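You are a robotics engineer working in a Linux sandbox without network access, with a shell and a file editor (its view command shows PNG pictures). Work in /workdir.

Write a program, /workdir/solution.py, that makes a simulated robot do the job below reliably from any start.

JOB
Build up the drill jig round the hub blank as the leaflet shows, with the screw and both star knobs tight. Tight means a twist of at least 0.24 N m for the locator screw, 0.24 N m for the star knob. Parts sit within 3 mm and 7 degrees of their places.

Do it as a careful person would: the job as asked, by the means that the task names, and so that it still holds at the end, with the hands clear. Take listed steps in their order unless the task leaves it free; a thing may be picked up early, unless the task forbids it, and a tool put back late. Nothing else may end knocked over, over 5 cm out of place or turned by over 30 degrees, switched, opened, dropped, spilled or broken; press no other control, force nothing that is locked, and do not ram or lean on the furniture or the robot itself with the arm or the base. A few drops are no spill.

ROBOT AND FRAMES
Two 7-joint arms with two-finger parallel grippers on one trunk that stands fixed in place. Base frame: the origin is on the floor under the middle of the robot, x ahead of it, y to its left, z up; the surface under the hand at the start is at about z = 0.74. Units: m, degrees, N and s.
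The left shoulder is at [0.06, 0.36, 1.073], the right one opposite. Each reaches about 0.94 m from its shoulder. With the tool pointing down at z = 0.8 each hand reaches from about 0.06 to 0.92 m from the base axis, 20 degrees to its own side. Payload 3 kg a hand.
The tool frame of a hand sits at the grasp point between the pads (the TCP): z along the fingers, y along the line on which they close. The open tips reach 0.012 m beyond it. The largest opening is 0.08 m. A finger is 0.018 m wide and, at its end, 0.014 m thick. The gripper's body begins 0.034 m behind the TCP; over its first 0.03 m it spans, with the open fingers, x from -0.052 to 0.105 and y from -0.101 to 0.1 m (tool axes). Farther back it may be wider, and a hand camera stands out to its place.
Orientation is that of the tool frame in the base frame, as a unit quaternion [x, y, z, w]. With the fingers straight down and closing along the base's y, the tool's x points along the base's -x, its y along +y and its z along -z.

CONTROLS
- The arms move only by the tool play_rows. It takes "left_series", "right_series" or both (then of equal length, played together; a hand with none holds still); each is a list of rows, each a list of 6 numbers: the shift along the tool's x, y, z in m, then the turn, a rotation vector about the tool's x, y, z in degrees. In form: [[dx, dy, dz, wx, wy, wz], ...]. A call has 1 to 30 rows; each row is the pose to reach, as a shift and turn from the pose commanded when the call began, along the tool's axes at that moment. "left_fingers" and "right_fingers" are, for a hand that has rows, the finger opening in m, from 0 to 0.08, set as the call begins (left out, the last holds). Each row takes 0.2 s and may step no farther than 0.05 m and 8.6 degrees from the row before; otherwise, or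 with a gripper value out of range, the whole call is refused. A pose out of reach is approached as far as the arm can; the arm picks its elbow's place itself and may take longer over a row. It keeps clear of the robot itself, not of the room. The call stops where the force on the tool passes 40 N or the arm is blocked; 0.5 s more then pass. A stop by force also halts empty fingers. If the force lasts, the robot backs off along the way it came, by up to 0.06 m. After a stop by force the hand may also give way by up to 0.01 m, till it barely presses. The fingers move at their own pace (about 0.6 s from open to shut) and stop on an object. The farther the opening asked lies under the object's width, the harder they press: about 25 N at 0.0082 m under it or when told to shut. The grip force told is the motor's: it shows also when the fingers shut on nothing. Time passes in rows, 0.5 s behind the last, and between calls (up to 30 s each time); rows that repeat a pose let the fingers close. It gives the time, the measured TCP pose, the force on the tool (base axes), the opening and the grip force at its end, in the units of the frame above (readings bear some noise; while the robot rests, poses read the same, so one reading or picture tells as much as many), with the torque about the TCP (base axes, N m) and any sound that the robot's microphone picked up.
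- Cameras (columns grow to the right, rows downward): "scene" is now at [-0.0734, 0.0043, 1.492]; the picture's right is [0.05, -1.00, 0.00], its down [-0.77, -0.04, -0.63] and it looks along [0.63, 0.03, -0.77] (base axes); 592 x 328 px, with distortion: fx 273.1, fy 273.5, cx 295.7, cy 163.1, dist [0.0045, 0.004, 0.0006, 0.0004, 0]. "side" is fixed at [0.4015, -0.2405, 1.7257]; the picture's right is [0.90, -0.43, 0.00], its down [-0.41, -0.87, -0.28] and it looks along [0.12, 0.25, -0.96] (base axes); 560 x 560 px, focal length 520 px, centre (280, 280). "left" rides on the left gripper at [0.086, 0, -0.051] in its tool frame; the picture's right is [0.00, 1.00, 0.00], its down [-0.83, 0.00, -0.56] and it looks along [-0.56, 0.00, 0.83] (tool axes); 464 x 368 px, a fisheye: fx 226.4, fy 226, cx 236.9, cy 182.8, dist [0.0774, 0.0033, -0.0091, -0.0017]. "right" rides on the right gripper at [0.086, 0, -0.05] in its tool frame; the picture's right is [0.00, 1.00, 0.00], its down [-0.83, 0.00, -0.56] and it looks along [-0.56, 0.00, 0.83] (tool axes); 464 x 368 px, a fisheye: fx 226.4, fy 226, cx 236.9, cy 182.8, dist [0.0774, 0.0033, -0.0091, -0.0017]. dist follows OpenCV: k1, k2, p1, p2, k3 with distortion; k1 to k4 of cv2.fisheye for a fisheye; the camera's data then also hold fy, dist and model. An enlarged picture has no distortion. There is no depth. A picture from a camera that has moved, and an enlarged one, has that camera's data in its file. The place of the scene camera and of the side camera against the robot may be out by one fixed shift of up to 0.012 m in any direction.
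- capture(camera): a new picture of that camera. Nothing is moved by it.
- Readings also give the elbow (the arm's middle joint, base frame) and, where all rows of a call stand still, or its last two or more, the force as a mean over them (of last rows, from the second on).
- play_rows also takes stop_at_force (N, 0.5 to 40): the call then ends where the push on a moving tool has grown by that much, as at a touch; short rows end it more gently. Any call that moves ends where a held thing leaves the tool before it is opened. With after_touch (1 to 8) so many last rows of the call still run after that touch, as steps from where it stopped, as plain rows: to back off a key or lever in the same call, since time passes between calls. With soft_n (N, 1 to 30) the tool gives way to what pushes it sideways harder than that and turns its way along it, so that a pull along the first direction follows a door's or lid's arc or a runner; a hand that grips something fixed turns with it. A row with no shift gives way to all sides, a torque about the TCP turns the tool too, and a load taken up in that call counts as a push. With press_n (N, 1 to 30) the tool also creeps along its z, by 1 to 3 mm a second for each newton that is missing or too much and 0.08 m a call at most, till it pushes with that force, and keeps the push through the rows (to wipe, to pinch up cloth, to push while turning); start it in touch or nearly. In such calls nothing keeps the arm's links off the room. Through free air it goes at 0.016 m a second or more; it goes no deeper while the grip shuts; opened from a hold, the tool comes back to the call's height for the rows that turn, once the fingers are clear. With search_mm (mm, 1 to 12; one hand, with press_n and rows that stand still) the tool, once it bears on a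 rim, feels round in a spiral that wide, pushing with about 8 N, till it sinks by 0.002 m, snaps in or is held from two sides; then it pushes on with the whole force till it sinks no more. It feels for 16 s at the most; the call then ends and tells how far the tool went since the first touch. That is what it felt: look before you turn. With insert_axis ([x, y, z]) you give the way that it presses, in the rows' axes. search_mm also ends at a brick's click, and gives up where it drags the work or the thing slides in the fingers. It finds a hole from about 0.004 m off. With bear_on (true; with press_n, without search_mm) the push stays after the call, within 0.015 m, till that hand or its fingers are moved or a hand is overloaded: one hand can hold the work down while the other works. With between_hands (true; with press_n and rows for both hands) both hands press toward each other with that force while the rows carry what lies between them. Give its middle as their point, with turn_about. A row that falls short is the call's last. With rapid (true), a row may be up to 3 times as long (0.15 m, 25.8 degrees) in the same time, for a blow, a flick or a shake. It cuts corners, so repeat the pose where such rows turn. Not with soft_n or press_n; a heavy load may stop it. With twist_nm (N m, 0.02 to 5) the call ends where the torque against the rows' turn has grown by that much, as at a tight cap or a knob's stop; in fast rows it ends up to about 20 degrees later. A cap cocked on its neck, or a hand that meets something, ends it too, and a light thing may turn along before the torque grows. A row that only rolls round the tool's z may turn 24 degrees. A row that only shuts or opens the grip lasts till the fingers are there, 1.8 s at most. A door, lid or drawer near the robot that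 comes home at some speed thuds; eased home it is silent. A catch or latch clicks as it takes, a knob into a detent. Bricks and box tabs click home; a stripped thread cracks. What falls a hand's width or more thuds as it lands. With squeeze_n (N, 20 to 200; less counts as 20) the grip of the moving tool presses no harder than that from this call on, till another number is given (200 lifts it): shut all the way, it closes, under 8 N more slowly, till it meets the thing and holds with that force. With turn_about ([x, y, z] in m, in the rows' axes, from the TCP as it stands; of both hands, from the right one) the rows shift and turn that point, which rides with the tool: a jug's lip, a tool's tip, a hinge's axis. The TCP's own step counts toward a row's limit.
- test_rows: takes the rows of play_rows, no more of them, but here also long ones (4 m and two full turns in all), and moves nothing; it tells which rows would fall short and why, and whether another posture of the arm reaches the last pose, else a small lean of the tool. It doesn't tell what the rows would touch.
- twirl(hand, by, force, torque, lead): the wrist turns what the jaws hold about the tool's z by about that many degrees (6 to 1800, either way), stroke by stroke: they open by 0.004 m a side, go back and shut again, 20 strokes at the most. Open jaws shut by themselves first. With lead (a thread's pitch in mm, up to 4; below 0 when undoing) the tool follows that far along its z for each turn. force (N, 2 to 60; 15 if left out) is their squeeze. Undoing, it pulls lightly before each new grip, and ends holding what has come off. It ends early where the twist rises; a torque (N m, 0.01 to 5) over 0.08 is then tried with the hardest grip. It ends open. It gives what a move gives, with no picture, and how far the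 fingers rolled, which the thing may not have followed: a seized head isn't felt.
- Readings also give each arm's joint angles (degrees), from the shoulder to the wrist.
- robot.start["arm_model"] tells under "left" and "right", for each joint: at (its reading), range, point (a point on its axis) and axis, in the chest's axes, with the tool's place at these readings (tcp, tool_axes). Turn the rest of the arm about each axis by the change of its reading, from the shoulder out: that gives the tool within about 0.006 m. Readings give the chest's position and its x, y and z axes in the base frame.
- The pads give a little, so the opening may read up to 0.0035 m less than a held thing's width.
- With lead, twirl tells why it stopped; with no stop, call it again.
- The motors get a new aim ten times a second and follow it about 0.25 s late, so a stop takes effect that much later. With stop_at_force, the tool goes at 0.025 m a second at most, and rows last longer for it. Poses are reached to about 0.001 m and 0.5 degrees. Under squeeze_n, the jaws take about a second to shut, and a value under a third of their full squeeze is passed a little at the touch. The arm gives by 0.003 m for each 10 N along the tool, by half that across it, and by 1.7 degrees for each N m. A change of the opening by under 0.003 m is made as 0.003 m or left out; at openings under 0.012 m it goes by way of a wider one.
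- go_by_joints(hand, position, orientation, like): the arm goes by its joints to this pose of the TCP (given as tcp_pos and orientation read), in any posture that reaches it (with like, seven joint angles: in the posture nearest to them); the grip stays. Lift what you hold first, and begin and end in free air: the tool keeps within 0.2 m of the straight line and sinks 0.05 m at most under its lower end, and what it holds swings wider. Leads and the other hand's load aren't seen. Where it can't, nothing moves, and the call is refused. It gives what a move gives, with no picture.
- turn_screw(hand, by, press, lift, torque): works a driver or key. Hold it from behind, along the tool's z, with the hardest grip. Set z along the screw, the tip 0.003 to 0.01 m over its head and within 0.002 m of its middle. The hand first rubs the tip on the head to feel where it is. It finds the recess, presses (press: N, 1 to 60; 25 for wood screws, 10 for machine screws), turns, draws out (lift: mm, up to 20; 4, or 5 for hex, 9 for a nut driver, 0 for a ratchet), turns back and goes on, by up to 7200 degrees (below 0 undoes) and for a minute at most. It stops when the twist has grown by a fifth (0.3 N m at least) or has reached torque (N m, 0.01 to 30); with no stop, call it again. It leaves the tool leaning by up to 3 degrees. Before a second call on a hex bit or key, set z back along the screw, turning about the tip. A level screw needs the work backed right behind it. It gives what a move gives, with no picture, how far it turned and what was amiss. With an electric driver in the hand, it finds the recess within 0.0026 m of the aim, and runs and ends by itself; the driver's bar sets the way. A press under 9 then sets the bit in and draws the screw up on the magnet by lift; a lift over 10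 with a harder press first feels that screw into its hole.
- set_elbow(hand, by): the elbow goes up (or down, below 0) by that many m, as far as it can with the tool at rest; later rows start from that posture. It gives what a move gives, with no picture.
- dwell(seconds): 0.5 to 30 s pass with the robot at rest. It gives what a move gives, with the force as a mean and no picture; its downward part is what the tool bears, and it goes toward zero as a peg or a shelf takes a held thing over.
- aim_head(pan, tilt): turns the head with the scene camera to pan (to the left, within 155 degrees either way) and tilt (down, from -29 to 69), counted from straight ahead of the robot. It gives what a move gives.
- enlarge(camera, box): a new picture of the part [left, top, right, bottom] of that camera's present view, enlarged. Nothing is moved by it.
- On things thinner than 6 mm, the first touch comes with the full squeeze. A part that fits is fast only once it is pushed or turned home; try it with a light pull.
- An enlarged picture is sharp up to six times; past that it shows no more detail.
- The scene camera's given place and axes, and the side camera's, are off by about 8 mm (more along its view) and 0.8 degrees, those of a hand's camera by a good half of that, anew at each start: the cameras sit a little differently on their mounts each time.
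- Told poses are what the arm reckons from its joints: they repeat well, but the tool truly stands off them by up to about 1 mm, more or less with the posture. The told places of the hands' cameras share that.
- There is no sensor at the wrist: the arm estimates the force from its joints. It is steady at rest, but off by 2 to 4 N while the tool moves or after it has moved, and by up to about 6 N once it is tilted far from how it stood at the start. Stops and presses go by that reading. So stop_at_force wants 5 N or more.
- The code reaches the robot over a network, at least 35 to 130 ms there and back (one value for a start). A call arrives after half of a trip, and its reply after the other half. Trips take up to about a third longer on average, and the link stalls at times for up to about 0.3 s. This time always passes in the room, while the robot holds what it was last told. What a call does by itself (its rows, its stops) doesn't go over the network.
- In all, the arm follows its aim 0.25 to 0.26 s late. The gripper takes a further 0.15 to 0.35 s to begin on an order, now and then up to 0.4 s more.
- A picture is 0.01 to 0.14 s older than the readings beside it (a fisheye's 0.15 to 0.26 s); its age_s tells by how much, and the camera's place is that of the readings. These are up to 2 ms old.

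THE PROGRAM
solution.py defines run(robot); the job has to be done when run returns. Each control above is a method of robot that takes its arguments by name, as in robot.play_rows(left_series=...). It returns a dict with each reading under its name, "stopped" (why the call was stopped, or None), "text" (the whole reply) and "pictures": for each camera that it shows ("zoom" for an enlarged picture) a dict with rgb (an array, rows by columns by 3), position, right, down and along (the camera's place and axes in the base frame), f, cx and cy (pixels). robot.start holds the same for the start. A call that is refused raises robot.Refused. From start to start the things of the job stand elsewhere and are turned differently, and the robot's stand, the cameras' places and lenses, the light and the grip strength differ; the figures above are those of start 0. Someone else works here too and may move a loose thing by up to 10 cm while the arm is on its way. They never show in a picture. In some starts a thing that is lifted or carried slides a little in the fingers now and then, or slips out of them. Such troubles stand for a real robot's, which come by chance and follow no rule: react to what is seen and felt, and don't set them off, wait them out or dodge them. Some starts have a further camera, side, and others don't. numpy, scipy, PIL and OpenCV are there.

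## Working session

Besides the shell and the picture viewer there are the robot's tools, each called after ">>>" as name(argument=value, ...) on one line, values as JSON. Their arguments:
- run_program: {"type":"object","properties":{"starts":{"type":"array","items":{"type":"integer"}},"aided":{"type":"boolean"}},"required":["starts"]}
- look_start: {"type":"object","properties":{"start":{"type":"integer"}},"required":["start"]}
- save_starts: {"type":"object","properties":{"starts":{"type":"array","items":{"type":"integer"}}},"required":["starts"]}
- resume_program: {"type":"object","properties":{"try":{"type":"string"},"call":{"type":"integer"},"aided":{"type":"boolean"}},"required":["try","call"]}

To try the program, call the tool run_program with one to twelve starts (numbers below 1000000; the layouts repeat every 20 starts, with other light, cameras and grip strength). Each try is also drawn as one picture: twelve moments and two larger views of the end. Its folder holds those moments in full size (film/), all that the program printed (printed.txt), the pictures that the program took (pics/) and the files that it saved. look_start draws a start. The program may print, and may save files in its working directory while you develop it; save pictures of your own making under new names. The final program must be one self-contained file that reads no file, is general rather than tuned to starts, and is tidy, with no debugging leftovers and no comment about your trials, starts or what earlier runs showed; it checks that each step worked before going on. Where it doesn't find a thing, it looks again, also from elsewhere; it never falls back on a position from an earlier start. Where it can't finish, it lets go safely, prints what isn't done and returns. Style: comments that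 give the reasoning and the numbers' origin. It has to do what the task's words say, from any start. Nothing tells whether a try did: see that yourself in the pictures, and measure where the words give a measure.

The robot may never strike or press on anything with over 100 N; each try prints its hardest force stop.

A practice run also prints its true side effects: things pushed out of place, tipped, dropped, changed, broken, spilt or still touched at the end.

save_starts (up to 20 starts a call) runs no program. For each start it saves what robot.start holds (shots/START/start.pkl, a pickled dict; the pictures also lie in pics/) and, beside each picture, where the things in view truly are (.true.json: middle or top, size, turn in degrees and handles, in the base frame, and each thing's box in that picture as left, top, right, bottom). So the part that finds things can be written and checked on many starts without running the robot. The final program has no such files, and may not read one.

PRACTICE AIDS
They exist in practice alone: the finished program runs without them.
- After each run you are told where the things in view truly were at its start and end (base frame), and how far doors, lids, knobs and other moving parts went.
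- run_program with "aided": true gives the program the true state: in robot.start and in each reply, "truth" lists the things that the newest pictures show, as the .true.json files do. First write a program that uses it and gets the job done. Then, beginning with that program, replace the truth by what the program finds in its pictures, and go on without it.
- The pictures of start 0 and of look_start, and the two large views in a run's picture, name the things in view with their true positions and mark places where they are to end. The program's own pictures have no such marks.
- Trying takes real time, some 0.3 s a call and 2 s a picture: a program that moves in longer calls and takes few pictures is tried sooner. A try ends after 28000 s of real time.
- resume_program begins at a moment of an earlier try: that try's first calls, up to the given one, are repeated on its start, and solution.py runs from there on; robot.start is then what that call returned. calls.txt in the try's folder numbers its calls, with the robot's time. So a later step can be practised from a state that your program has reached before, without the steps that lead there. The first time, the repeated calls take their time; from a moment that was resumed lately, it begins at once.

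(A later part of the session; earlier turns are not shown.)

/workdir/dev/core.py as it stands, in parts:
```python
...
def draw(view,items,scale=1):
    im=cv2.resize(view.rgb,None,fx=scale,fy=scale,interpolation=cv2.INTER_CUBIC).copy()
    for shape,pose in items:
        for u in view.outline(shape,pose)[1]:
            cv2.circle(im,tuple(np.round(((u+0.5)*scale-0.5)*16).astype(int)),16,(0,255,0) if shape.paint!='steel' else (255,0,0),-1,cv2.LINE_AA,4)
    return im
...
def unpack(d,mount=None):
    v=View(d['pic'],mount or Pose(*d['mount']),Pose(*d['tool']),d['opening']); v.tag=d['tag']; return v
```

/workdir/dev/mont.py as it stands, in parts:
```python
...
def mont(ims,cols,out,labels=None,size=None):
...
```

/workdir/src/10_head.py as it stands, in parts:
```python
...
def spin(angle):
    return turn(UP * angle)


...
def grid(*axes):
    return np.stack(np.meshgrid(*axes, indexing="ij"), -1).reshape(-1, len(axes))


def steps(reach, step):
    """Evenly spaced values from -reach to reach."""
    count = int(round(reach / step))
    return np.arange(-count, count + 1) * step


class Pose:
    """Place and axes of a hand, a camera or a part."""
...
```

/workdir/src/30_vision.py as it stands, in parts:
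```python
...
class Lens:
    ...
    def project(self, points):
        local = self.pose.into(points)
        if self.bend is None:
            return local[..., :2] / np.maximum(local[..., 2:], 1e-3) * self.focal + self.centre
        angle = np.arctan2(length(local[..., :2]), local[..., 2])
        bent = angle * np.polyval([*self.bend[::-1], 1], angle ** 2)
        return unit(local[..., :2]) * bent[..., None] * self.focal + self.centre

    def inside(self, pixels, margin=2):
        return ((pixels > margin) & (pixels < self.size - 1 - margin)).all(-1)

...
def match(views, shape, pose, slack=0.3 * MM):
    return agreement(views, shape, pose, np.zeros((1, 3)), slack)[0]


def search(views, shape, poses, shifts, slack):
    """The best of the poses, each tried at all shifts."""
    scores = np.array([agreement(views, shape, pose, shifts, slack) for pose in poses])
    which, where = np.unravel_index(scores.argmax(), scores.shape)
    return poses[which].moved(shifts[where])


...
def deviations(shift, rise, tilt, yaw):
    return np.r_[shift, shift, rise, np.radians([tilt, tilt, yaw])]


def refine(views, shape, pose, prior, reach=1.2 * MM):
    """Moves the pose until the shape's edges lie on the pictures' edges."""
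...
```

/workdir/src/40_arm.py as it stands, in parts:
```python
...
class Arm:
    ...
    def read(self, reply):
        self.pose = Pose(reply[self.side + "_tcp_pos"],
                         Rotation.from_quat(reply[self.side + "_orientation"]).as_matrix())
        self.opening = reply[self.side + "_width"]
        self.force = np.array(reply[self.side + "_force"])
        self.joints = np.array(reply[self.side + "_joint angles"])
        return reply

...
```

```bash
cd /workdir; cat src/30_vision.py src/40_arm.py
```

```text
# ---------------------------------------------------------------------------
# Pictures, and fitting shapes to their edges
# ---------------------------------------------------------------------------

def sample(image, pixels):
    """Bilinear values of an image at pixels of any array shape; zero outside it."""
    flat = pixels.reshape(-1, 2).astype(np.float32)
    padded = np.resize(flat, (-(-len(flat) // 512), 512, 2))  # remap wants a modest width
    values = cv2.remap(image, padded, None, cv2.INTER_LINEAR)
    return values.reshape(padded.shape[0] * 512, -1)[:len(flat)].reshape(*pixels.shape[:-1], -1)


class Lens:
    """The geometry of one picture: a pinhole, or a fisheye by OpenCV's model."""

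    def __init__(self, picture, pose):
        self.pose = pose
        self.focal = np.array([picture["f"], picture.get("fy", picture["f"])])
        self.centre = np.array([picture["cx"], picture["cy"]])
        self.size = np.array(picture["rgb"].shape[1::-1])
        self.bend = picture["dist"] if picture.get("model") == "fisheye" else None

    def project(self, points):
        local = self.pose.into(points)
        if self.bend is None:
            return local[..., :2] / np.maximum(local[..., 2:], 1e-3) * self.focal + self.centre
        angle = np.arctan2(length(local[..., :2]), local[..., 2])
        bent = angle * np.polyval([*self.bend[::-1], 1], angle ** 2)
        return unit(local[..., :2]) * bent[..., None] * self.focal + self.centre

    def inside(self, pixels, margin=2):
        return ((pixels > margin) & (pixels < self.size - 1 - margin)).all(-1)

    def pixel_size(self, point):
        return length(point - self.pose.pos) / self.focal[0]


def told_camera(picture):
    axes = np.column_stack([picture["right"], picture["down"], picture["along"]])
    return Pose(picture["position"], Rotation.from_matrix(axes).as_matrix())


class View(Lens):
    """A hand camera's picture, with the camera's calibrated pose and the hand's pose and opening."""

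    def __init__(self, picture, mount, tool, opening):
        self.told = told_camera(picture)
        super().__init__(picture, self.told @ mount)
        self.rgb, self.tool, self.opening = picture["rgb"], tool, opening
        self.blockers = []  # (shape, pose) of things known to stand in the picture
        # In the logarithm, edges on black parts count like those on bright ones.
        self.shade = np.log(self.rgb.astype(np.float32) + 20)
        self.fields = {}

    def slopes(self, blur):
        smooth = cv2.GaussianBlur(self.shade, (0, 0), blur)
        return [cv2.Sobel(smooth, -1, *order, scale=blur / 8) for order in ((1, 0), (0, 1))]

    def edge_field(self, blur):
        """Per pixel the edge's doubled direction as a vector, whose length saturates at 1.

        Doubling makes dark-to-bright and bright-to-dark the same, as shiny
        parts need, and lets clutter average out to zero.
        """
        blur = float(np.clip(2 ** (round(2 * np.log2(blur)) / 2), 0.7, 8))
        if blur not in self.fields:
            across, down = self.slopes(max(0.7, blur * 0.6))
            field = np.stack([(across ** 2 - down ** 2).mean(2), 2 * (across * down).mean(2)], 2)
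            field /= length(field)[..., None] + 0.03 ** 2  # half value: a step of 8 % in brightness
            self.fields[blur] = cv2.GaussianBlur(field, (0, 0), blur * 0.5)
        return self.fields[blur]

    def shows(self, points, own=None):
        """Which points lie in the picture, hidden neither by the fingers nor by another shape."""
        seen = self.inside(self.project(points))
        for shape, pose in self.blockers:
            if shape is not own:
                seen &= ~shape.hides(pose.into(points), pose.into(self.pose.pos))
        local, eye = self.tool.into(points), self.tool.into(self.pose.pos)
        for low, high in hand_boxes(self.opening)[:7]:
            seen &= ~behind_box(local, eye, low - 0.5 * MM, high + 0.5 * MM)
        return seen

    def outline(self, shape, pose):
        """The shape's visible edge points (base frame), their pixels and their normals there."""
        points, tangents = shape.edges(pose.into(self.pose.pos))
        points, tangents = pose.out(points), tangents @ pose.axes.T
        seen = self.shows(points, shape)
        points, tangents = points[seen], tangents[seen]
        pixels = self.project(points)
        along = unit(self.project(points + 0.1 * MM * tangents) - pixels)
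        return points, pixels, along[:, ::-1] * [1, -1]


def agreement(views, shape, pose, shifts, slack):
    """How well the shape's edges match the views (0 to 1) at each shift, within `slack`."""
    total, count = np.zeros(len(shifts)), 0
    for view in views:
        points, _, normals = view.outline(shape, pose)
        if len(points):
            field = view.edge_field(slack / view.pixel_size(pose.pos))
            found = sample(field, view.project(points + shifts[:, None]))
            wanted = np.c_[normals[:, 0] ** 2 - normals[:, 1] ** 2, 2 * normals.prod(1)]
            total += (found * wanted).sum((1, 2))
            count += len(points)
    return total / max(count, 30)


def match(views, shape, pose, slack=0.3 * MM):
    return agreement(views, shape, pose, np.zeros((1, 3)), slack)[0]


def search(views, shape, poses, shifts, slack):
    """The best of the poses, each tried at all shifts."""
    scores = np.array([agreement(views, shape, pose, shifts, slack) for pose in poses])
    which, where = np.unravel_index(scores.argmax(), scores.shape)
    return poses[which].moved(shifts[where])


def edge_gaps(view, shape, pose, reach):
    """Looks across each edge of the shape for the picture's edge.

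    Gives the points, the direction in which each one's move shows in the
    picture, how far it has to move that way, and a weight.
    """
    points, pixels, normals = view.outline(shape, pose)
    if not len(points):
        return points, points, np.zeros(0), np.zeros(0)
    span = max(reach / view.pixel_size(pose.pos), 1.5)
    offsets = steps(1.5 * span, 0.5)
    spots = pixels[:, None] + offsets[:, None] * normals[:, None]
    across, down = (sample(slope, spots) for slope in view.slopes(1.0))
    strength = length(across * normals[:, None, :1] + down * normals[:, None, 1:])
    peak = np.zeros_like(strength, bool)
    peak[:, 1:-1] = (strength[:, 1:-1] >= strength[:, :-2]) & (strength[:, 1:-1] > strength[:, 2:])
    merit = peak * strength / (strength + 0.1) * np.exp(-0.5 * (offsets / span) ** 2)
    rows, best = np.arange(len(points)), np.clip(merit.argmax(1), 1, len(offsets) - 2)
    before, at, after = (strength[rows, best + k] for k in (-1, 0, 1))
    gap = offsets[best] + 0.25 * np.clip((before - after) / (before - 2 * at + after - 1e-9), -1, 1)
    # Pixels along the normal for a metre along each of the base's axes.
    rate = np.stack([((view.project(points + 0.1 * MM * axis) - pixels) * normals).sum(1)
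                     for axis in np.eye(3)], 1) / (0.1 * MM)
    weight = peak[rows, best] * at ** 2 / (at ** 2 + 0.04 ** 2)
    return points, unit(rate), gap / length(rate), weight


def robust_step(design, gaps, weights, prior, drift, scale):
    """Least squares that discounts gaps over `scale`; `prior` holds the unknowns' deviations.

    Neighbouring edge points err together, so each counts as good to 0.5 mm only.
    """
    step = np.zeros(design.shape[1])
    for _ in range(6):
        trust = weights / (1 + ((gaps - design @ step) / scale) ** 2) / (0.5 * MM) ** 2
        step = np.linalg.solve((design.T * trust) @ design + np.diag(prior ** -2.0),
                               (design.T * trust) @ gaps - drift / prior ** 2)
    return step


def deviations(shift, rise, tilt, yaw):
    return np.r_[shift, shift, rise, np.radians([tilt, tilt, yaw])]


def refine(views, shape, pose, prior, reach=1.2 * MM):
    """Moves the pose until the shape's edges lie on the pictures' edges."""
    drift = np.zeros(6)
    for span in np.geomspace(reach, 0.35 * MM, 5):
        found = [edge_gaps(view, shape, pose, span) for view in views]
        points, ways, gaps, weights = (np.concatenate(column) for column in zip(*found))
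        design = np.c_[ways, np.cross(points - pose.pos, ways)]
        step = robust_step(design, gaps, weights, prior, drift, span / 2)
        pose, drift = pose.nudged(step), drift + step
    return pose


def fit_mount(views, fits, jig):
    """The camera's offset on its mount, and the jig's pose, from the jig as fitted in each view alone."""
    marks = np.array([*BASE.holes, *(stud + UP * BASE.height for stud in BASE.studs)])
    seen = [view.project(fit.out(marks)) for view, fit in zip(views, fits)]
    prior = np.r_[[5 * MM] * 3, np.radians([0.5] * 3), deviations(0.02, 0.02, 0.4, 10)]

    def unpack(values):
        return Pose(np.zeros(3)).nudged(values[:6]), jig.nudged(values[6:])

    def errors(values):
        mount, pose = unpack(values)
        gaps = []
        for view, pixels in zip(views, seen):
            view.pose = view.told @ mount
            gaps.append((view.project(pose.out(marks)) - pixels) * view.pixel_size(pose.pos))
        return np.r_[np.ravel(gaps) / (0.3 * MM), values / prior]

    best = least_squares(errors, np.zeros(12), x_scale=prior, loss="soft_l1").x
    return *unpack(best), np.sqrt(np.mean(errors(best)[:-12] ** 2)) * 0.3 * MM


def hand_boxes(opening):
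    """The hand as boxes (low corner, high corner) in the tool frame: fingers first, then the rest."""
    half = opening / 2 / MM
    boxes = []
    for width, inner, outer, back, front in ((9, 0.5, 14, -7, 12), (10, 5, 20, -16, -7),
                                             (10.5, 6, 27, -34, -16)):
        boxes += [((-width, half + inner, back), (width, half + outer, front)),
                  ((-width, -half - outer, back), (width, -half - inner, front))]
    boxes += [((-23, -101, -100), (23, 101, -34)),  # body
              ((-52, -17, -100), (-23, 17, -48)),  # the small box on its back
              ((23, -17, -100), (106, 17, -48)),  # camera and its arm
              ((-48, -105, -300), (48, 105, -100))]  # wrist, with its handle and cable
    return np.array(boxes) * MM


# ---------------------------------------------------------------------------
# One arm with its gripper and camera
# ---------------------------------------------------------------------------

class Trouble(Exception):
    """A step did not work as planned."""


def hand_axes(yaw, lean=np.zeros(3)):
    """The tool's axes: pointing down, turned by `yaw`, then leant by a level rotation vector."""
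    return turn(lean) @ spin(yaw) @ DOWN


class Arm:
    def __init__(self, robot, side):
        self.robot, self.side = robot, side
        self.sign = 1 if side == "left" else -1
        self.model = robot.start["arm_model"][side]
        self.shoulder = np.add(robot.start["chest position"], self.model["point"][0])
        self.read(robot.start)
        self.aim = self.pose  # rows count from the pose last commanded
        self.lens_picture = robot.start["pictures"][side]
        self.told_mount = self.pose.inverse() @ told_camera(self.lens_picture)
        self.mount = Pose(np.zeros(3))  # the true camera in the frame of the told one

    def read(self, reply):
        self.pose = Pose(reply[self.side + "_tcp_pos"],
                         Rotation.from_quat(reply[self.side + "_orientation"]).as_matrix())
        self.opening = reply[self.side + "_width"]
        self.force = np.array(reply[self.side + "_force"])
        self.joints = np.array(reply[self.side + "_joint angles"])
        return reply

    def middle_yaw(self, pos):
        """The yaw at which the last joint (-209 to 119 degrees) is in the middle of its range."""
        return heading(pos - self.shoulder) - self.sign * 45

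    def coordinates(self, pose):
        """Place, lean and yaw. Going straight in these never winds the wrist through its stop."""
        lean = swing(-UP, pose.axis)
        middle = self.middle_yaw(pose.pos)
        yaw = heading((lean.T @ pose.axes @ DOWN)[:, 0])
        return np.r_[pose.pos, turn_vector(lean), middle + wrap(yaw - middle)]

    def rows(self, poses):
        return [[*self.aim.into(pose.pos).tolist(), *turn_vector(self.aim.axes.T @ pose.axes).tolist()]
                for pose in poses]

    def play(self, poses, fingers=None, **options):
        options[self.side + "_series"] = self.rows(poses)
        if fingers is not None:
            options[self.side + "_fingers"] = float(np.clip(fingers, 0, 0.08))
        reply = self.read(self.robot.play_rows(**options))
        self.aim = self.pose if reply["stopped"] else poses[-1]
        return reply

    def path(self, start, goal, stride):
        """Rows from start to goal that speed up and slow down over two rows each."""
        first, change = self.coordinates(start), self.coordinates(goal) - self.coordinates(start)
        upright = max(length(first[3:6]), length(first[3:6] + change[3:6])) < 1
        if upright and length(change[:3]) < MM:
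            turning = abs(change[6]) / 20  # a pure roll may take 24 degrees a row, any other turn 8.6
        else:
            turning = (length(change[3:6]) + abs(change[6])) / 8.2
        need = max(length(change[:3]) / stride, turning)
        paces = np.ones(max(1, int(np.ceil(need))))
        if length(change[:3]) > 20 * MM and stride > 10 * MM:
            paces = np.r_[0.4, paces[1:], 0.45, 0.15]
        places = first + np.cumsum(paces / paces.sum())[:, None] * change
        return [Pose(place[:3], hand_axes(place[6], place[3:6])) for place in places]

    def go(self, *goals, stride=0.048, rest=0, fingers=None, **options):
        """Moves through the goals; gives why the move was stopped, or None."""
        poses = []
        for goal in goals:
            poses += self.path(poses[-1] if poses else self.aim, goal, stride)
        poses += poses[-1:] * rest
        while poses:
            # A call takes 30 rows, and a rotation vector is unique below half a turn only.
            near = [length(turn_vector(self.aim.axes.T @ pose.axes)) < 150 for pose in poses[:30]]
            count = (near + [False]).index(False)
            stopped = self.play(poses[:count], fingers, **options)["stopped"]
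            if stopped:
                return stopped
            poses, fingers = poses[count:], None
        return None

    def look(self, point, span):
        """An enlarged picture, `span` wide at the point."""
        lens = Lens(self.lens_picture, self.pose @ self.told_mount @ self.mount)
        half = np.clip(span / 2 / lens.pixel_size(point), 36, 180)  # 36: it is sharp up to six times
        centre = np.clip(lens.project(np.array(point)), half, lens.size - half)
        box = np.r_[centre - half, centre + half].round().astype(int).tolist()
        picture = self.robot.enlarge(camera=self.side, box=box)["pictures"]["zoom"]
        return View(picture, self.mount, self.pose, self.opening)
```

```bash
cd /workdir; cat dev/core.py dev/mont.py; cat solution.py
```

```text
import glob,pickle,sys
sys.path.insert(0,'/workdir/dev')
for _f in sorted(glob.glob('/workdir/src/*.py')): exec(compile(open(_f).read(),_f,'exec'))
from mont import mont
np.set_printoptions(suppress=True,linewidth=200,precision=4)
def draw(view,items,scale=1):
    im=cv2.resize(view.rgb,None,fx=scale,fy=scale,interpolation=cv2.INTER_CUBIC).copy()
    for shape,pose in items:
        for u in view.outline(shape,pose)[1]:
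            cv2.circle(im,tuple(np.round(((u+0.5)*scale-0.5)*16).astype(int)),16,(0,255,0) if shape.paint!='steel' else (255,0,0),-1,cv2.LINE_AA,4)
    return im
def ortho(view,c,z,half,px):
    s=np.arange(-half,half,px); X,Y=np.meshgrid(-s,-s,indexing='ij')
    P=np.stack([c[0]+X,c[1]+Y,np.full_like(X,z)],-1)
    return sample(view.rgb,view.project(P))
def pack(v,tag=''):
    return dict(tag=tag,pic=dict(rgb=v.rgb,position=v.told.pos,right=v.told.axes[:,0],down=v.told.axes[:,1],along=v.told.axes[:,2],f=v.focal[0],fy=v.focal[1],cx=v.centre[0],cy=v.centre[1],dist=v.bend,model='fisheye' if v.bend is not None else None),tool=(v.tool.pos,v.tool.axes),opening=v.opening,mount=((v.told.inverse()@v.pose).pos,(v.told.inverse()@v.pose).axes))
def unpack(d,mount=None):
    v=View(d['pic'],mount or Pose(*d['mount']),Pose(*d['tool']),d['opening']); v.tag=d['tag']; return v
import sys
from PIL import Image, ImageDraw
import numpy as np
def mont(ims,cols,out,labels=None,size=None):
    ims=[Image.fromarray(i) if isinstance(i,np.ndarray) else (Image.open(i).convert('RGB') if isinstance(i,str) else i) for i in ims]
    if size: ims=[i.resize((size,int(size*i.size[1]/i.size[0])),Image.LANCZOS) for i in ims]
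    w=max(i.size[0] for i in ims);h=max(i.size[1] for i in ims)
    M=Image.new('RGB',(cols*w,-(-len(ims)//cols)*h))
    for k,i in enumerate(ims):
        M.paste(i,((k%cols)*w,(k//cols)*h))
        if labels: ImageDraw.Draw(M).text(((k%cols)*w+4,(k//cols)*h+4),str(labels[k]),fill=(255,255,0))
    M.save(out)
if __name__=='__main__':
    import os
    mont(sys.argv[3:],int(sys.argv[1]),'/tmp/m.png',[os.path.basename(a) for a in sys.argv[3:]],int(sys.argv[2]) or None)
exec(open('/workdir/dev/core.py').read())
import time
def run(robot):
    out=sys.stdout; sys.stdout=open('log.txt','w'); t0=time.time()
    arms=[Arm(robot,'left'),Arm(robot,'right')]
    B=[np.array(t['centre']) for t in robot.start['truth'] if t['name']=='jig base'][0]
    jig=Pose([B[0],B[1],0.74]); D=[]
    park=lambda a:a.go(a.aim.at_height(max(1.0,a.aim.pos[2])),Pose([0.35,a.sign*0.5,1.05],DOWN))
    park(arms[1])
    for a in arms:
        views=[];fits=[]
        for yaw,off,z,lean in ((20,0.04,0.15,0),(-60,0.04,0.15,0),(-150,0.04,0.15,0),(-90,0.0,0.17,-20),(-90,0.02,0.17,22),(-30,0.0,0.22,0)):
            R=spin(a.sign*yaw)@DOWN
            g=Pose(jig.pos+UP*z-off*R[:,0],R@turn([0,lean,0]))
            st=a.go(g,rest=1)
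            v=a.look(jig.pos+UP*0.03,0.22); D.append(pack(v,a.side+' cal'))
            p=search([v],BASE,[Pose(jig.pos,spin(k)) for k in (-1,0,1)],grid(steps(0.012,0.001),steps(0.012,0.001),[0]),1*MM)
            p=refine([v],BASE,p,deviations(0.01,0.005,0.5,3),2*MM)
            print(a.side,st,(a.pose.pos-g.pos)*1e3,a.joints,p.pos,p.yaw,p.tilt,match([v],BASE,p))
            views.append(v);fits.append(p)
        a.mount,j,e=fit_mount(views,fits,jig)
        print(a.mount.pos*1e3,turn_vector(a.mount.axes),j.pos,j.yaw,j.tilt,e*1e3)
        for k,(x,y) in enumerate([(-0.07,0.04),(-0.07,0.2),(-0.2,0.2),(-0.2,0.04),(-0.33,0.04),(-0.33,0.2)] if a.sign>0 else [(-0.07,-0.13),(-0.07,-0.3),(-0.2,-0.3),(-0.2,-0.13),(-0.33,-0.13),(-0.33,-0.3)]):
            st=a.go(Pose(jig.pos+[x+0.086,y,0.23],DOWN))
            pic=robot.enlarge(camera=a.side,box=[121,10,353,242])['pictures']['zoom']
            D.append(pack(View(pic,a.mount,a.pose,a.opening),a.side+' survey'))
        if a.sign<0:
            for x,y,yaw in ((-0.09,-0.17,0),(-0.24,-0.17,0),(-0.17,-0.17,90)):
                a.go(Pose(jig.pos+[x,y,0.21],hand_axes(yaw)),rest=1); D.append(pack(a.look(jig.pos+[-0.17,-0.17,0.08],0.2),'key'))
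        park(a)
    pickle.dump(D,open('views.pkl','wb'))
    print(time.time()-t0)
    sys.stdout=out
```

View /workdir/start0/pics/000_scene.png

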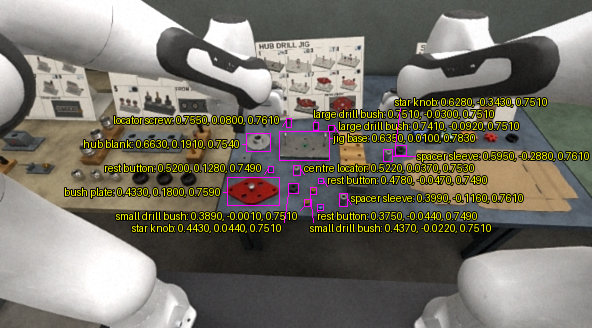

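View /workdir/start0/pics/000_side.png

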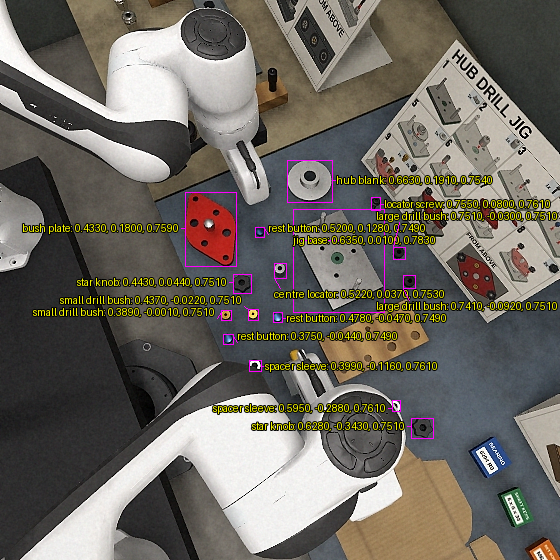

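```bash
cd /workdir; python3 -c "
import pickle
T=pickle.load(open('alltruth.pkl','rb'))
for t in T[0]: print(t)
"; ls runs runs/006_start0 runs/006_start0/pics | head -80; ls shots/0 shots/0/pics; cat runs/006_start0/log.txt
```

```text
{'name': 'jig base', 'centre': [0.635, 0.01, 0.783], 'size': [0.18, 0.11, 0.086], 'yaw': -90.0, 'tilt': 0, 'foot_top_z': [0.74, 0.826], 'box': [81, 162, 199, 232]}
{'name': 'centre locator', 'centre': [0.522, 0.037, 0.753], 'size': [0.024, 0.024, 0.027], 'yaw': 99.0, 'tilt': 0, 'foot_top_z': [0.74, 0.767], 'box': [130, 119, 153, 142]}
{'name': 'rest button', 'centre': [0.52, 0.128, 0.749], 'size': [0.018, 0.018, 0.019], 'yaw': -4.0, 'tilt': 0, 'foot_top_z': [0.74, 0.759], 'box': [199, 119, 213, 134]}
{'name': 'rest button', 'centre': [0.375, -0.044, 0.749], 'size': [0.018, 0.018, 0.019], 'yaw': 58.0, 'tilt': 0, 'foot_top_z': [0.74, 0.759], 'box': [59, 21, 80, 42]}
{'name': 'rest button', 'centre': [0.478, -0.047, 0.749], 'size': [0.018, 0.018, 0.019], 'yaw': 29.0, 'tilt': 0, 'foot_top_z': [0.74, 0.759], 'box': [75, 97, 91, 114]}
{'name': 'hub blank', 'centre': [0.663, 0.191, 0.754], 'size': [0.092, 0.092, 0.028], 'yaw': -134.0, 'tilt': 0, 'foot_top_z': [0.74, 0.768], 'box': [224, 180, 279, 227]}
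{'name': 'bush plate', 'centre': [0.433, 0.18, 0.759], 'size': [0.174, 0.104, 0.037], 'yaw': -88.0, 'tilt': 0, 'foot_top_z': [0.74, 0.777], 'box': [170, 15, 322, 102]}
{'name': 'spacer sleeve', 'centre': [0.399, -0.116, 0.761], 'size': [0.022, 0.022, 0.042], 'yaw': -118.0, 'tilt': 0, 'foot_top_z': [0.74, 0.782], 'box': [12, 45, 50, 76]}
{'name': 'spacer sleeve', 'centre': [0.595, -0.288, 0.761], 'size': [0.022, 0.022, 0.042], 'yaw': -159.0, 'tilt': 0, 'foot_top_z': [0.74, 0.782], 'box': [-2, 170, 19, 191]}
{'name': 'large drill bush', 'centre': [0.751, -0.03, 0.751], 'size': [0.022, 0.022, 0.022], 'yaw': 105.0, 'tilt': 0, 'foot_top_z': [0.74, 0.762], 'box': [131, 234, 144, 245]}
{'name': 'large drill bush', 'centre': [0.741, -0.092, 0.751], 'size': [0.022, 0.022, 0.022], 'yaw': -14.0, 'tilt': 0, 'foot_top_z': [0.74, 0.762], 'box': [103, 230, 116, 244]}
{'name': 'small drill bush', 'centre': [0.389, -0.001, 0.751], 'size': [0.018, 0.018, 0.022], 'yaw': 37.0, 'tilt': 0, 'foot_top_z': [0.74, 0.762], 'box': [86, 24, 109, 45]}
{'name': 'small drill bush', 'centre': [0.437, -0.022, 0.751], 'size': [0.018, 0.018, 0.022], 'yaw': 158.0, 'tilt': 0, 'foot_top_z': [0.74, 0.762], 'box': [80, 66, 100, 83]}
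{'name': 'locator screw', 'centre': [0.755, 0.08, 0.761], 'size': [0.018, 0.018, 0.043], 'yaw': -90.0, 'tilt': 0, 'foot_top_z': [0.74, 0.783], 'box': [185, 238, 195, 260]}
{'name': 'star knob', 'centre': [0.443, 0.044, 0.751], 'size': [0.036, 0.031, 0.023], 'yaw': 73.0, 'tilt': 0, 'foot_top_z': [0.74, 0.763], 'box': [118, 56, 152, 89]}
{'name': 'star knob', 'centre': [0.628, -0.343, 0.751], 'size': [0.036, 0.031, 0.023], 'yaw': 81.0, 'tilt': 0, 'foot_top_z': [0.74, 0.763], 'box': [-4, 185, 11, 200]}
runs:
002_start0
003_start0
004_start0
005_start0
006_start0
006_start12
006_start27

runs/006_start0:
calls.txt
film
film.png
log.txt
pics
printed.txt
solution.py
views.pkl

runs/006_start0/pics:
000_left.json
000_left.png
000_right.json
000_right.png
000_scene.json
000_scene.png
000_side.json
000_side.png
003_zoom.json
003_zoom.png
006_zoom.json
006_zoom.png
008_zoom.json
008_zoom.png
011_zoom.json
011_zoom.png
013_zoom.json
013_zoom.png
016_zoom.json
016_zoom.png
018_zoom.json
018_zoom.png
020_zoom.json
020_zoom.png
023_zoom.json
023_zoom.png
025_zoom.json
025_zoom.png
027_zoom.json
027_zoom.png
030_zoom.json
030_zoom.png
034_zoom.json
034_zoom.png
036_zoom.json
036_zoom.png
039_zoom.json
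039_zoom.png
041_zoom.json
041_zoom.png
044_zoom.json
044_zoom.png
046_zoom.json
046_zoom.png
049_zoom.json
049_zoom.png
051_zoom.json
051_zoom.png
053_zoom.json
053_zoom.png
056_zoom.json
056_zoom.png
058_zoom.json
058_zoom.png
060_zoom.json
060_zoom.png
063_zoom.json
063_zoom.png
065_zoom.json
065_zoom.png
shots/0:
pics
start.pkl

shots/0/pics:
000_left.json
000_left.png
000_left.true.json
000_right.json
000_right.png
000_right.true.json
000_scene.json
000_scene.png
000_scene.true.json
000_side.json
000_side.png
000_side.true.json
left None [-0.0877  0.0192 -0.6   ] [24.1 38.   5.7 90.8 -4.5 51.4 51.3] [0.6325 0.0103 0.7351] 0.5909122259722518 0.0567319445882802 0.8625992225101263
left None [-0.1    0.041 -0.3  ] [ 17.   41.4  19.9  87.5 -16.4  53.8 -18. ] [0.6338 0.011  0.7353] 0.4434773207236323 0.5516386666196896 0.851040626375531
left None [-0.259 -0.3   -0.4  ] [  1.9  37.1  36.9 102.  -28.3  50.3 -98.3] [0.6345 0.0089 0.7352] 0.5671229773223672 0.30602705259257895 0.918512374942036
left None [-0.3  0.3  0. ] [ -5.1  34.7  36.9 106.7  -3.7  35.7 -62.3] [0.634  0.0088 0.7351] 0.26107685852418966 0.6031469654981058 0.8828143301264514
left None [-0.3  0.2  0.2] [ 24.4  43.4  17.8  78.5 -29.9  76.5 -39.3] [0.6352 0.0115 0.7359] 0.47929615311751644 0.2754896531384939 0.9312545830737639
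left None [-0.3  0.4  0.5] [17.8 28.7 15.7 96.2 -8.9 56.3  6.5] [0.6334 0.0109 0.7352] 0.5559221137819571 0.25016029892083447 0.7867855679620114
[-1.3832  2.9074 -2.6098] [ 0.0691 -0.14    0.6021] [0.6334 0.0096 0.739 ] -0.07465739183280849 0.014665380752537729 0.16853314141307393
right None [-0.7877  0.1808 -0.5   ] [21.2 40.2 11.2 87.5 -9.  53.2 55.2] [0.6269 0.0104 0.7455] -0.38907316216393073 0.21415386797090646 0.8685497052860446
right None [ 0.2    0.059 -0.5  ] [ 15.2  44.7  24.7  83.5 -20.8  56.3 -14.7] [0.6332 0.0035 0.745 ] -0.39945681537271854 0.28749201694195653 0.8478495510902371
right None [ 0.141 -0.1   -0.3  ] [ -0.3  41.5  42.3  98.4 -33.7  53.5 -94.3] [0.6424 0.0106 0.7456] -0.4294358504018169 0.19380844396048447 0.8895727725104489
right None [ 0.1 -0.3  0.3] [ -7.7  38.6  41.9 104.3 -11.1  36.4 -56.1] [0.6378 0.003  0.7425] -0.33029903936954225 0.2188747465643647 0.7929448899016593
right None [-0.2  0.   0.3] [ 23.2  46.9  22.6  73.8 -33.1  79.6 -37.8] [0.6379 0.0073 0.7473] -0.2804159323860686 0.36578269059418 0.9168165381856663
right None [ 0.3 -0.5 -0.4] [ 15.3  31.5  20.9  92.8 -12.5  58.   10.1] [0.6301 0.0053 0.7448] -0.3031644643066819 0.43475380022820936 0.824793986768045
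[3.8399 3.0553 8.7907] [ 0.1325 -0.1213 -0.1054] [0.6344 0.0113 0.7397] -0.3340840318242855 0.010718837360916347 0.29611152816985503
110.43317556381226
```

```bash
cd /workdir; cat > /tmp/a.py <<'E'
exec(open('/workdir/dev/core.py').read())
D=pickle.load(open('runs/006_start12/views.pkl','rb'))
V=[unpack(d) for d in D]
print([v.tag for v in V])
mont([v.rgb for v in V if 'survey' in v.tag],4,'/tmp/m.png',size=400)
E
python3 /tmp/a.py
```

```text
['left cal', 'left cal', 'left cal', 'left cal', 'left cal', 'left cal', 'left survey', 'left survey', 'left survey', 'left survey', 'left survey', 'left survey', 'right cal', 'right cal', 'right cal', 'right cal', 'right cal', 'right cal', 'right survey', 'right survey', 'right survey', 'right survey', 'right survey', 'right survey', 'key', 'key', 'key']
```

View /tmp/m.png

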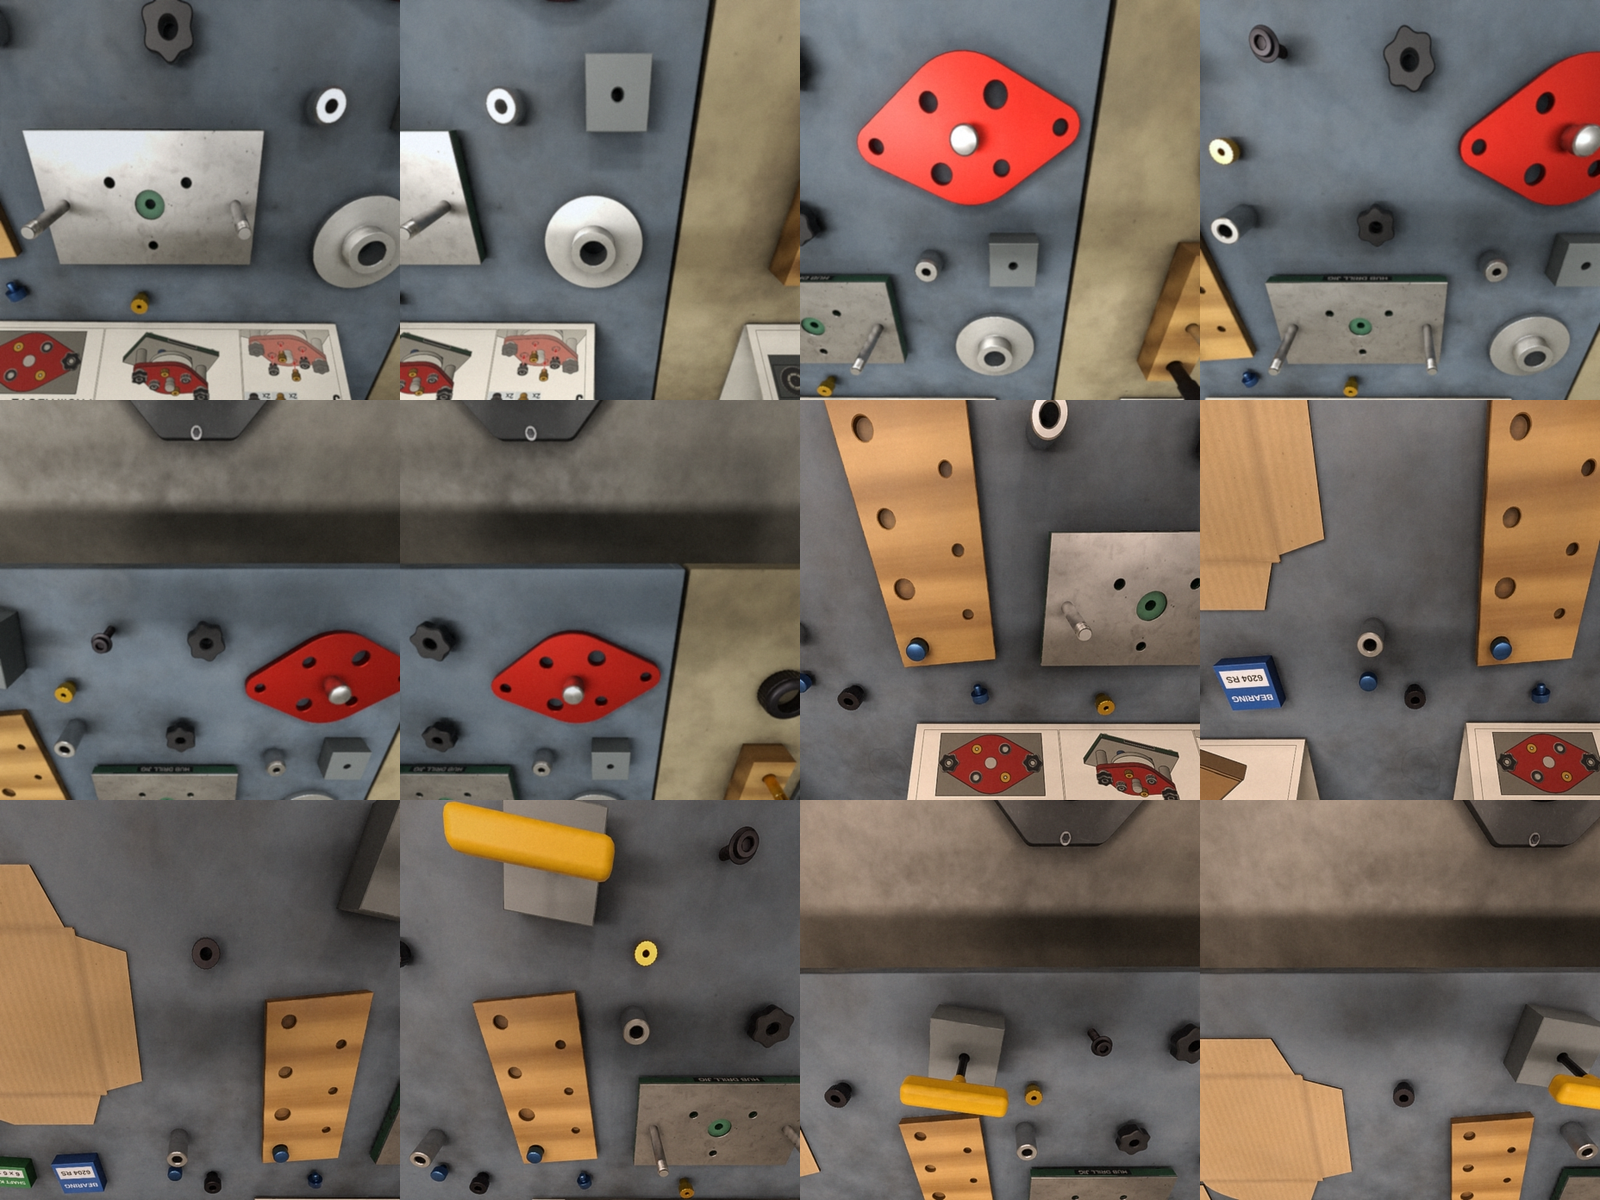

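```bash
cd /workdir; cat > /tmp/a.py <<'E'
import pickle,numpy as np
T=pickle.load(open('alltruth.pkl','rb'))
S={'L':np.array([0.06,0.36]),'R':np.array([0.06,-0.36])}
for k in range(20):
    st=pickle.load(open(f'shots/{k}/start.pkl','rb'))
    ch=np.array(st['chest position'])
    B=np.array([t['centre'] for t in T[k] if t['name']=='jig base'][0][:2])
    d=lambda p,s:np.linalg.norm(p-S[s]-ch[:2])
    out=[]
    for t in T[k]:
        p=np.array(t['centre'][:2])
        if t['name']=='jig base': continue
        best=min('LR',key=lambda s:max(d(p,s),d(B,s)))
        if d(p,best)>0.765: out.append(f"{t['name'][-7:]}:{best}{d(p,best):.3f}")
    P=np.array([t['centre'][:2] for t in T[k] if t['name'] not in('jig base','bush plate','hub blank')])
    D=np.linalg.norm(P[:,None]-P,axis=2)+np.eye(len(P))
    print(k,ch,B,'L c %.3f far %.3f | R c %.3f far %.3f'%(d(B,'L'),d(B+[0,-0.072],'L'),d(B,'R'),d(B+[0,0.072],'R')),'min gap %.3f'%D.min(),out, 'side' in st['pictures'])
print(st['arm_model']['left'])
E
python3 /tmp/a.py
```

```text
0 [1.000e-04 0.000e+00 1.073e+00] [0.635 0.01 ] L c 0.673 far 0.713 | R c 0.684 far 0.725 min gap 0.045 ['ll bush:R0.766'] True
1 [ 1.000e-04 -0.000e+00  1.073e+00] [0.685 0.01 ] L c 0.716 far 0.754 | R c 0.726 far 0.765 min gap 0.043 [' sleeve:R0.797', ' sleeve:L0.797', 'll bush:L0.823', 'll bush:R0.814'] True
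2 [ 1.000e-04 -2.000e-04  1.073e+00] [ 0.685 -0.04 ] L c 0.742 far 0.783 | R c 0.702 far 0.738 min gap 0.064 [' button:R0.803', 'll bush:R0.765'] True
3 [-1.0000e-04  1.0000e-04  1.0729e+00] [0.635 0.06 ] L c 0.649 far 0.685 | R c 0.712 far 0.757 min gap 0.045 ['ll bush:R0.766', 'r screw:L0.783'] True
4 [ 2.0000e-04 -1.0000e-04  1.0731e+00] [ 0.535 -0.09 ] L c 0.654 far 0.706 | R c 0.546 far 0.585 min gap 0.045 [] True
5 [-1.0000e-04 -1.0000e-04  1.0731e+00] [0.635 0.01 ] L c 0.673 far 0.713 | R c 0.684 far 0.725 min gap 0.050 [] True
6 [0.000e+00 1.000e-04 1.073e+00] [0.635 0.06 ] L c 0.649 far 0.685 | R c 0.712 far 0.757 min gap 0.055 [] True
7 [ 2.000e-04 -1.000e-04  1.073e+00] [0.535 0.01 ] L c 0.590 far 0.635 | R c 0.602 far 0.649 min gap 0.060 [] True
8 [ 0.0000e+00 -1.0000e-04  1.0729e+00] [ 0.535 -0.04 ] L c 0.621 far 0.670 | R c 0.573 far 0.616 min gap 0.043 [] True
9 [-1.0000e-04 -1.0000e-04  1.0731e+00] [0.535 0.01 ] L c 0.590 far 0.635 | R c 0.602 far 0.649 min gap 0.052 [] True
10 [ 1.000e-04 -0.000e+00  1.073e+00] [0.535 0.11 ] L c 0.537 far 0.574 | R c 0.668 far 0.721 min gap 0.045 [] True
11 [-1.000e-04  1.000e-04  1.073e+00] [0.635 0.01 ] L c 0.673 far 0.713 | R c 0.684 far 0.725 min gap 0.052 [] True
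12 [1.0000e-04 1.0000e-04 1.0731e+00] [ 0.685 -0.04 ] L c 0.742 far 0.783 | R c 0.702 far 0.738 min gap 0.050 ['ll bush:R0.786'] True
13 [ 0.0000e+00 -1.0000e-04  1.0728e+00] [0.535 0.06 ] L c 0.562 far 0.603 | R c 0.634 far 0.684 min gap 0.048 [] True
14 [-1.0000e-04 -3.0000e-04  1.0731e+00] [ 0.535 -0.04 ] L c 0.621 far 0.669 | R c 0.573 far 0.616 min gap 0.056 [] True
15 [0.    0.    1.073] [0.585 0.01 ] L c 0.631 far 0.674 | R c 0.642 far 0.686 min gap 0.047 [] True
16 [-0.0000e+00 -1.0000e-04  1.0729e+00] [0.585 0.11 ] L c 0.581 far 0.616 | R c 0.705 far 0.755 min gap 0.040 [] True
17 [-1.0000e-04 -1.0000e-04  1.0731e+00] [0.585 0.06 ] L c 0.605 far 0.643 | R c 0.672 far 0.720 min gap 0.043 [] True
18 [-1.000e-04  1.000e-04  1.073e+00] [0.635 0.01 ] L c 0.673 far 0.713 | R c 0.684 far 0.725 min gap 0.041 [] True
19 [-0.      0.      1.0728] [0.635 0.06 ] L c 0.649 far 0.685 | R c 0.712 far 0.757 min gap 0.048 [] True
{'at': [5.22, -8.95, 3.43, 127.19, 0.63, 61.69, 8.31], 'range': [[-164.0, 164.0], [-99.0, 99.0], [-164.0, 164.0], [6.0, 174.0], [-164.0, 164.0], [-33.0, 179.0], [-209.0, 119.0]], 'point': [[0.06, 0.36, 0.0], [0.06, 0.36, 0.0], [0.011, 0.3645, 0.3122], [0.0916, 0.3522, 0.325], [0.4648, 0.2967, 0.2159], [0.4648, 0.2967, 0.2159], [0.552, 0.2839, 0.1089]], 'axis': [[0.0, 0.0, -1.0], [0.0909, 0.9959, 0.0], [0.155, -0.0142, -0.9878], [0.1496, 0.9887, 0.0093], [-0.8716, 0.1274, 0.4734], [0.1445, 0.9895, -0.0004], [-0.0009, 0.0005, 1.0]], 'slides': [False, False, False, False, False, False, False], 'tcp': [0.5521, 0.2839, 0.0089], 'tool_axes': [[-1.0, 0.0, -0.0009], [0.0, 1.0, -0.0005], [0.0009, -0.0005, -1.0]]}
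```

```bash
cd /workdir; cat > /tmp/a.py <<'E'
exec(open('/workdir/dev/core.py').read())
T=pickle.load(open('alltruth.pkl','rb'))
ims=[]
for s in (0,12,27):
    V=[unpack(d) for d in pickle.load(open(f'runs/006_start{s}/views.pkl','rb'))]
    t=[t for t in T[s%20] if t['name']=='bush plate'][0]
    p=Pose([*t['centre'][:2],0.74],spin(t['yaw']+90))
    vs=[v for v in V if v.tag=='left survey' and v.inside(v.project(p.pos),80)]
    p=search(vs,PLATE,[p],grid(steps(.004,.001),steps(.004,.001),[0]),1*MM)
    p=refine(vs,PLATE,p,deviations(.003,.002,.3,2),2*MM)
    print(t,p.pos,p.yaw,match(vs,PLATE,p),len(vs))
    v=vs[0]; c=v.project(p.pos+UP*.012).astype(int)*3
    im=draw(v,[(PLATE,p)],3); im=np.pad(im,((500,500),(500,500),(0,0)))
    ims.append(im[c[1]+500-300:c[1]+500+300,c[0]+500-450:c[0]+500+450])
mont(ims[:2],1,'/tmp/m.png')
E
python3 /tmp/a.py
```

```text
{'name': 'bush plate', 'centre': [0.433, 0.18, 0.759], 'size': [0.174, 0.104, 0.037], 'yaw': -88.0, 'tilt': 0, 'foot_top_z': [0.74, 0.777], 'box': [170, 15, 322, 102]} [0.4313 0.1796 0.7389] 2.12801302649272 0.8728062432933432 3
{'name': 'bush plate', 'centre': [0.505, 0.137, 0.759], 'size': [0.174, 0.104, 0.037], 'yaw': -85.0, 'tilt': 0, 'foot_top_z': [0.74, 0.777], 'box': [192, 14, 342, 104]} [0.5051 0.1381 0.7399] 5.255324386323647 0.8664642503581351 3
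{'name': 'bush plate', 'centre': [0.322, 0.244, 0.759], 'size': [0.174, 0.104, 0.037], 'yaw': -122.0, 'tilt': 0, 'foot_top_z': [0.74, 0.777], 'box': [258, -94, 379, -13]} [0.321  0.2451 0.7421] -32.46697552735191 0.9068570012826702 2
```

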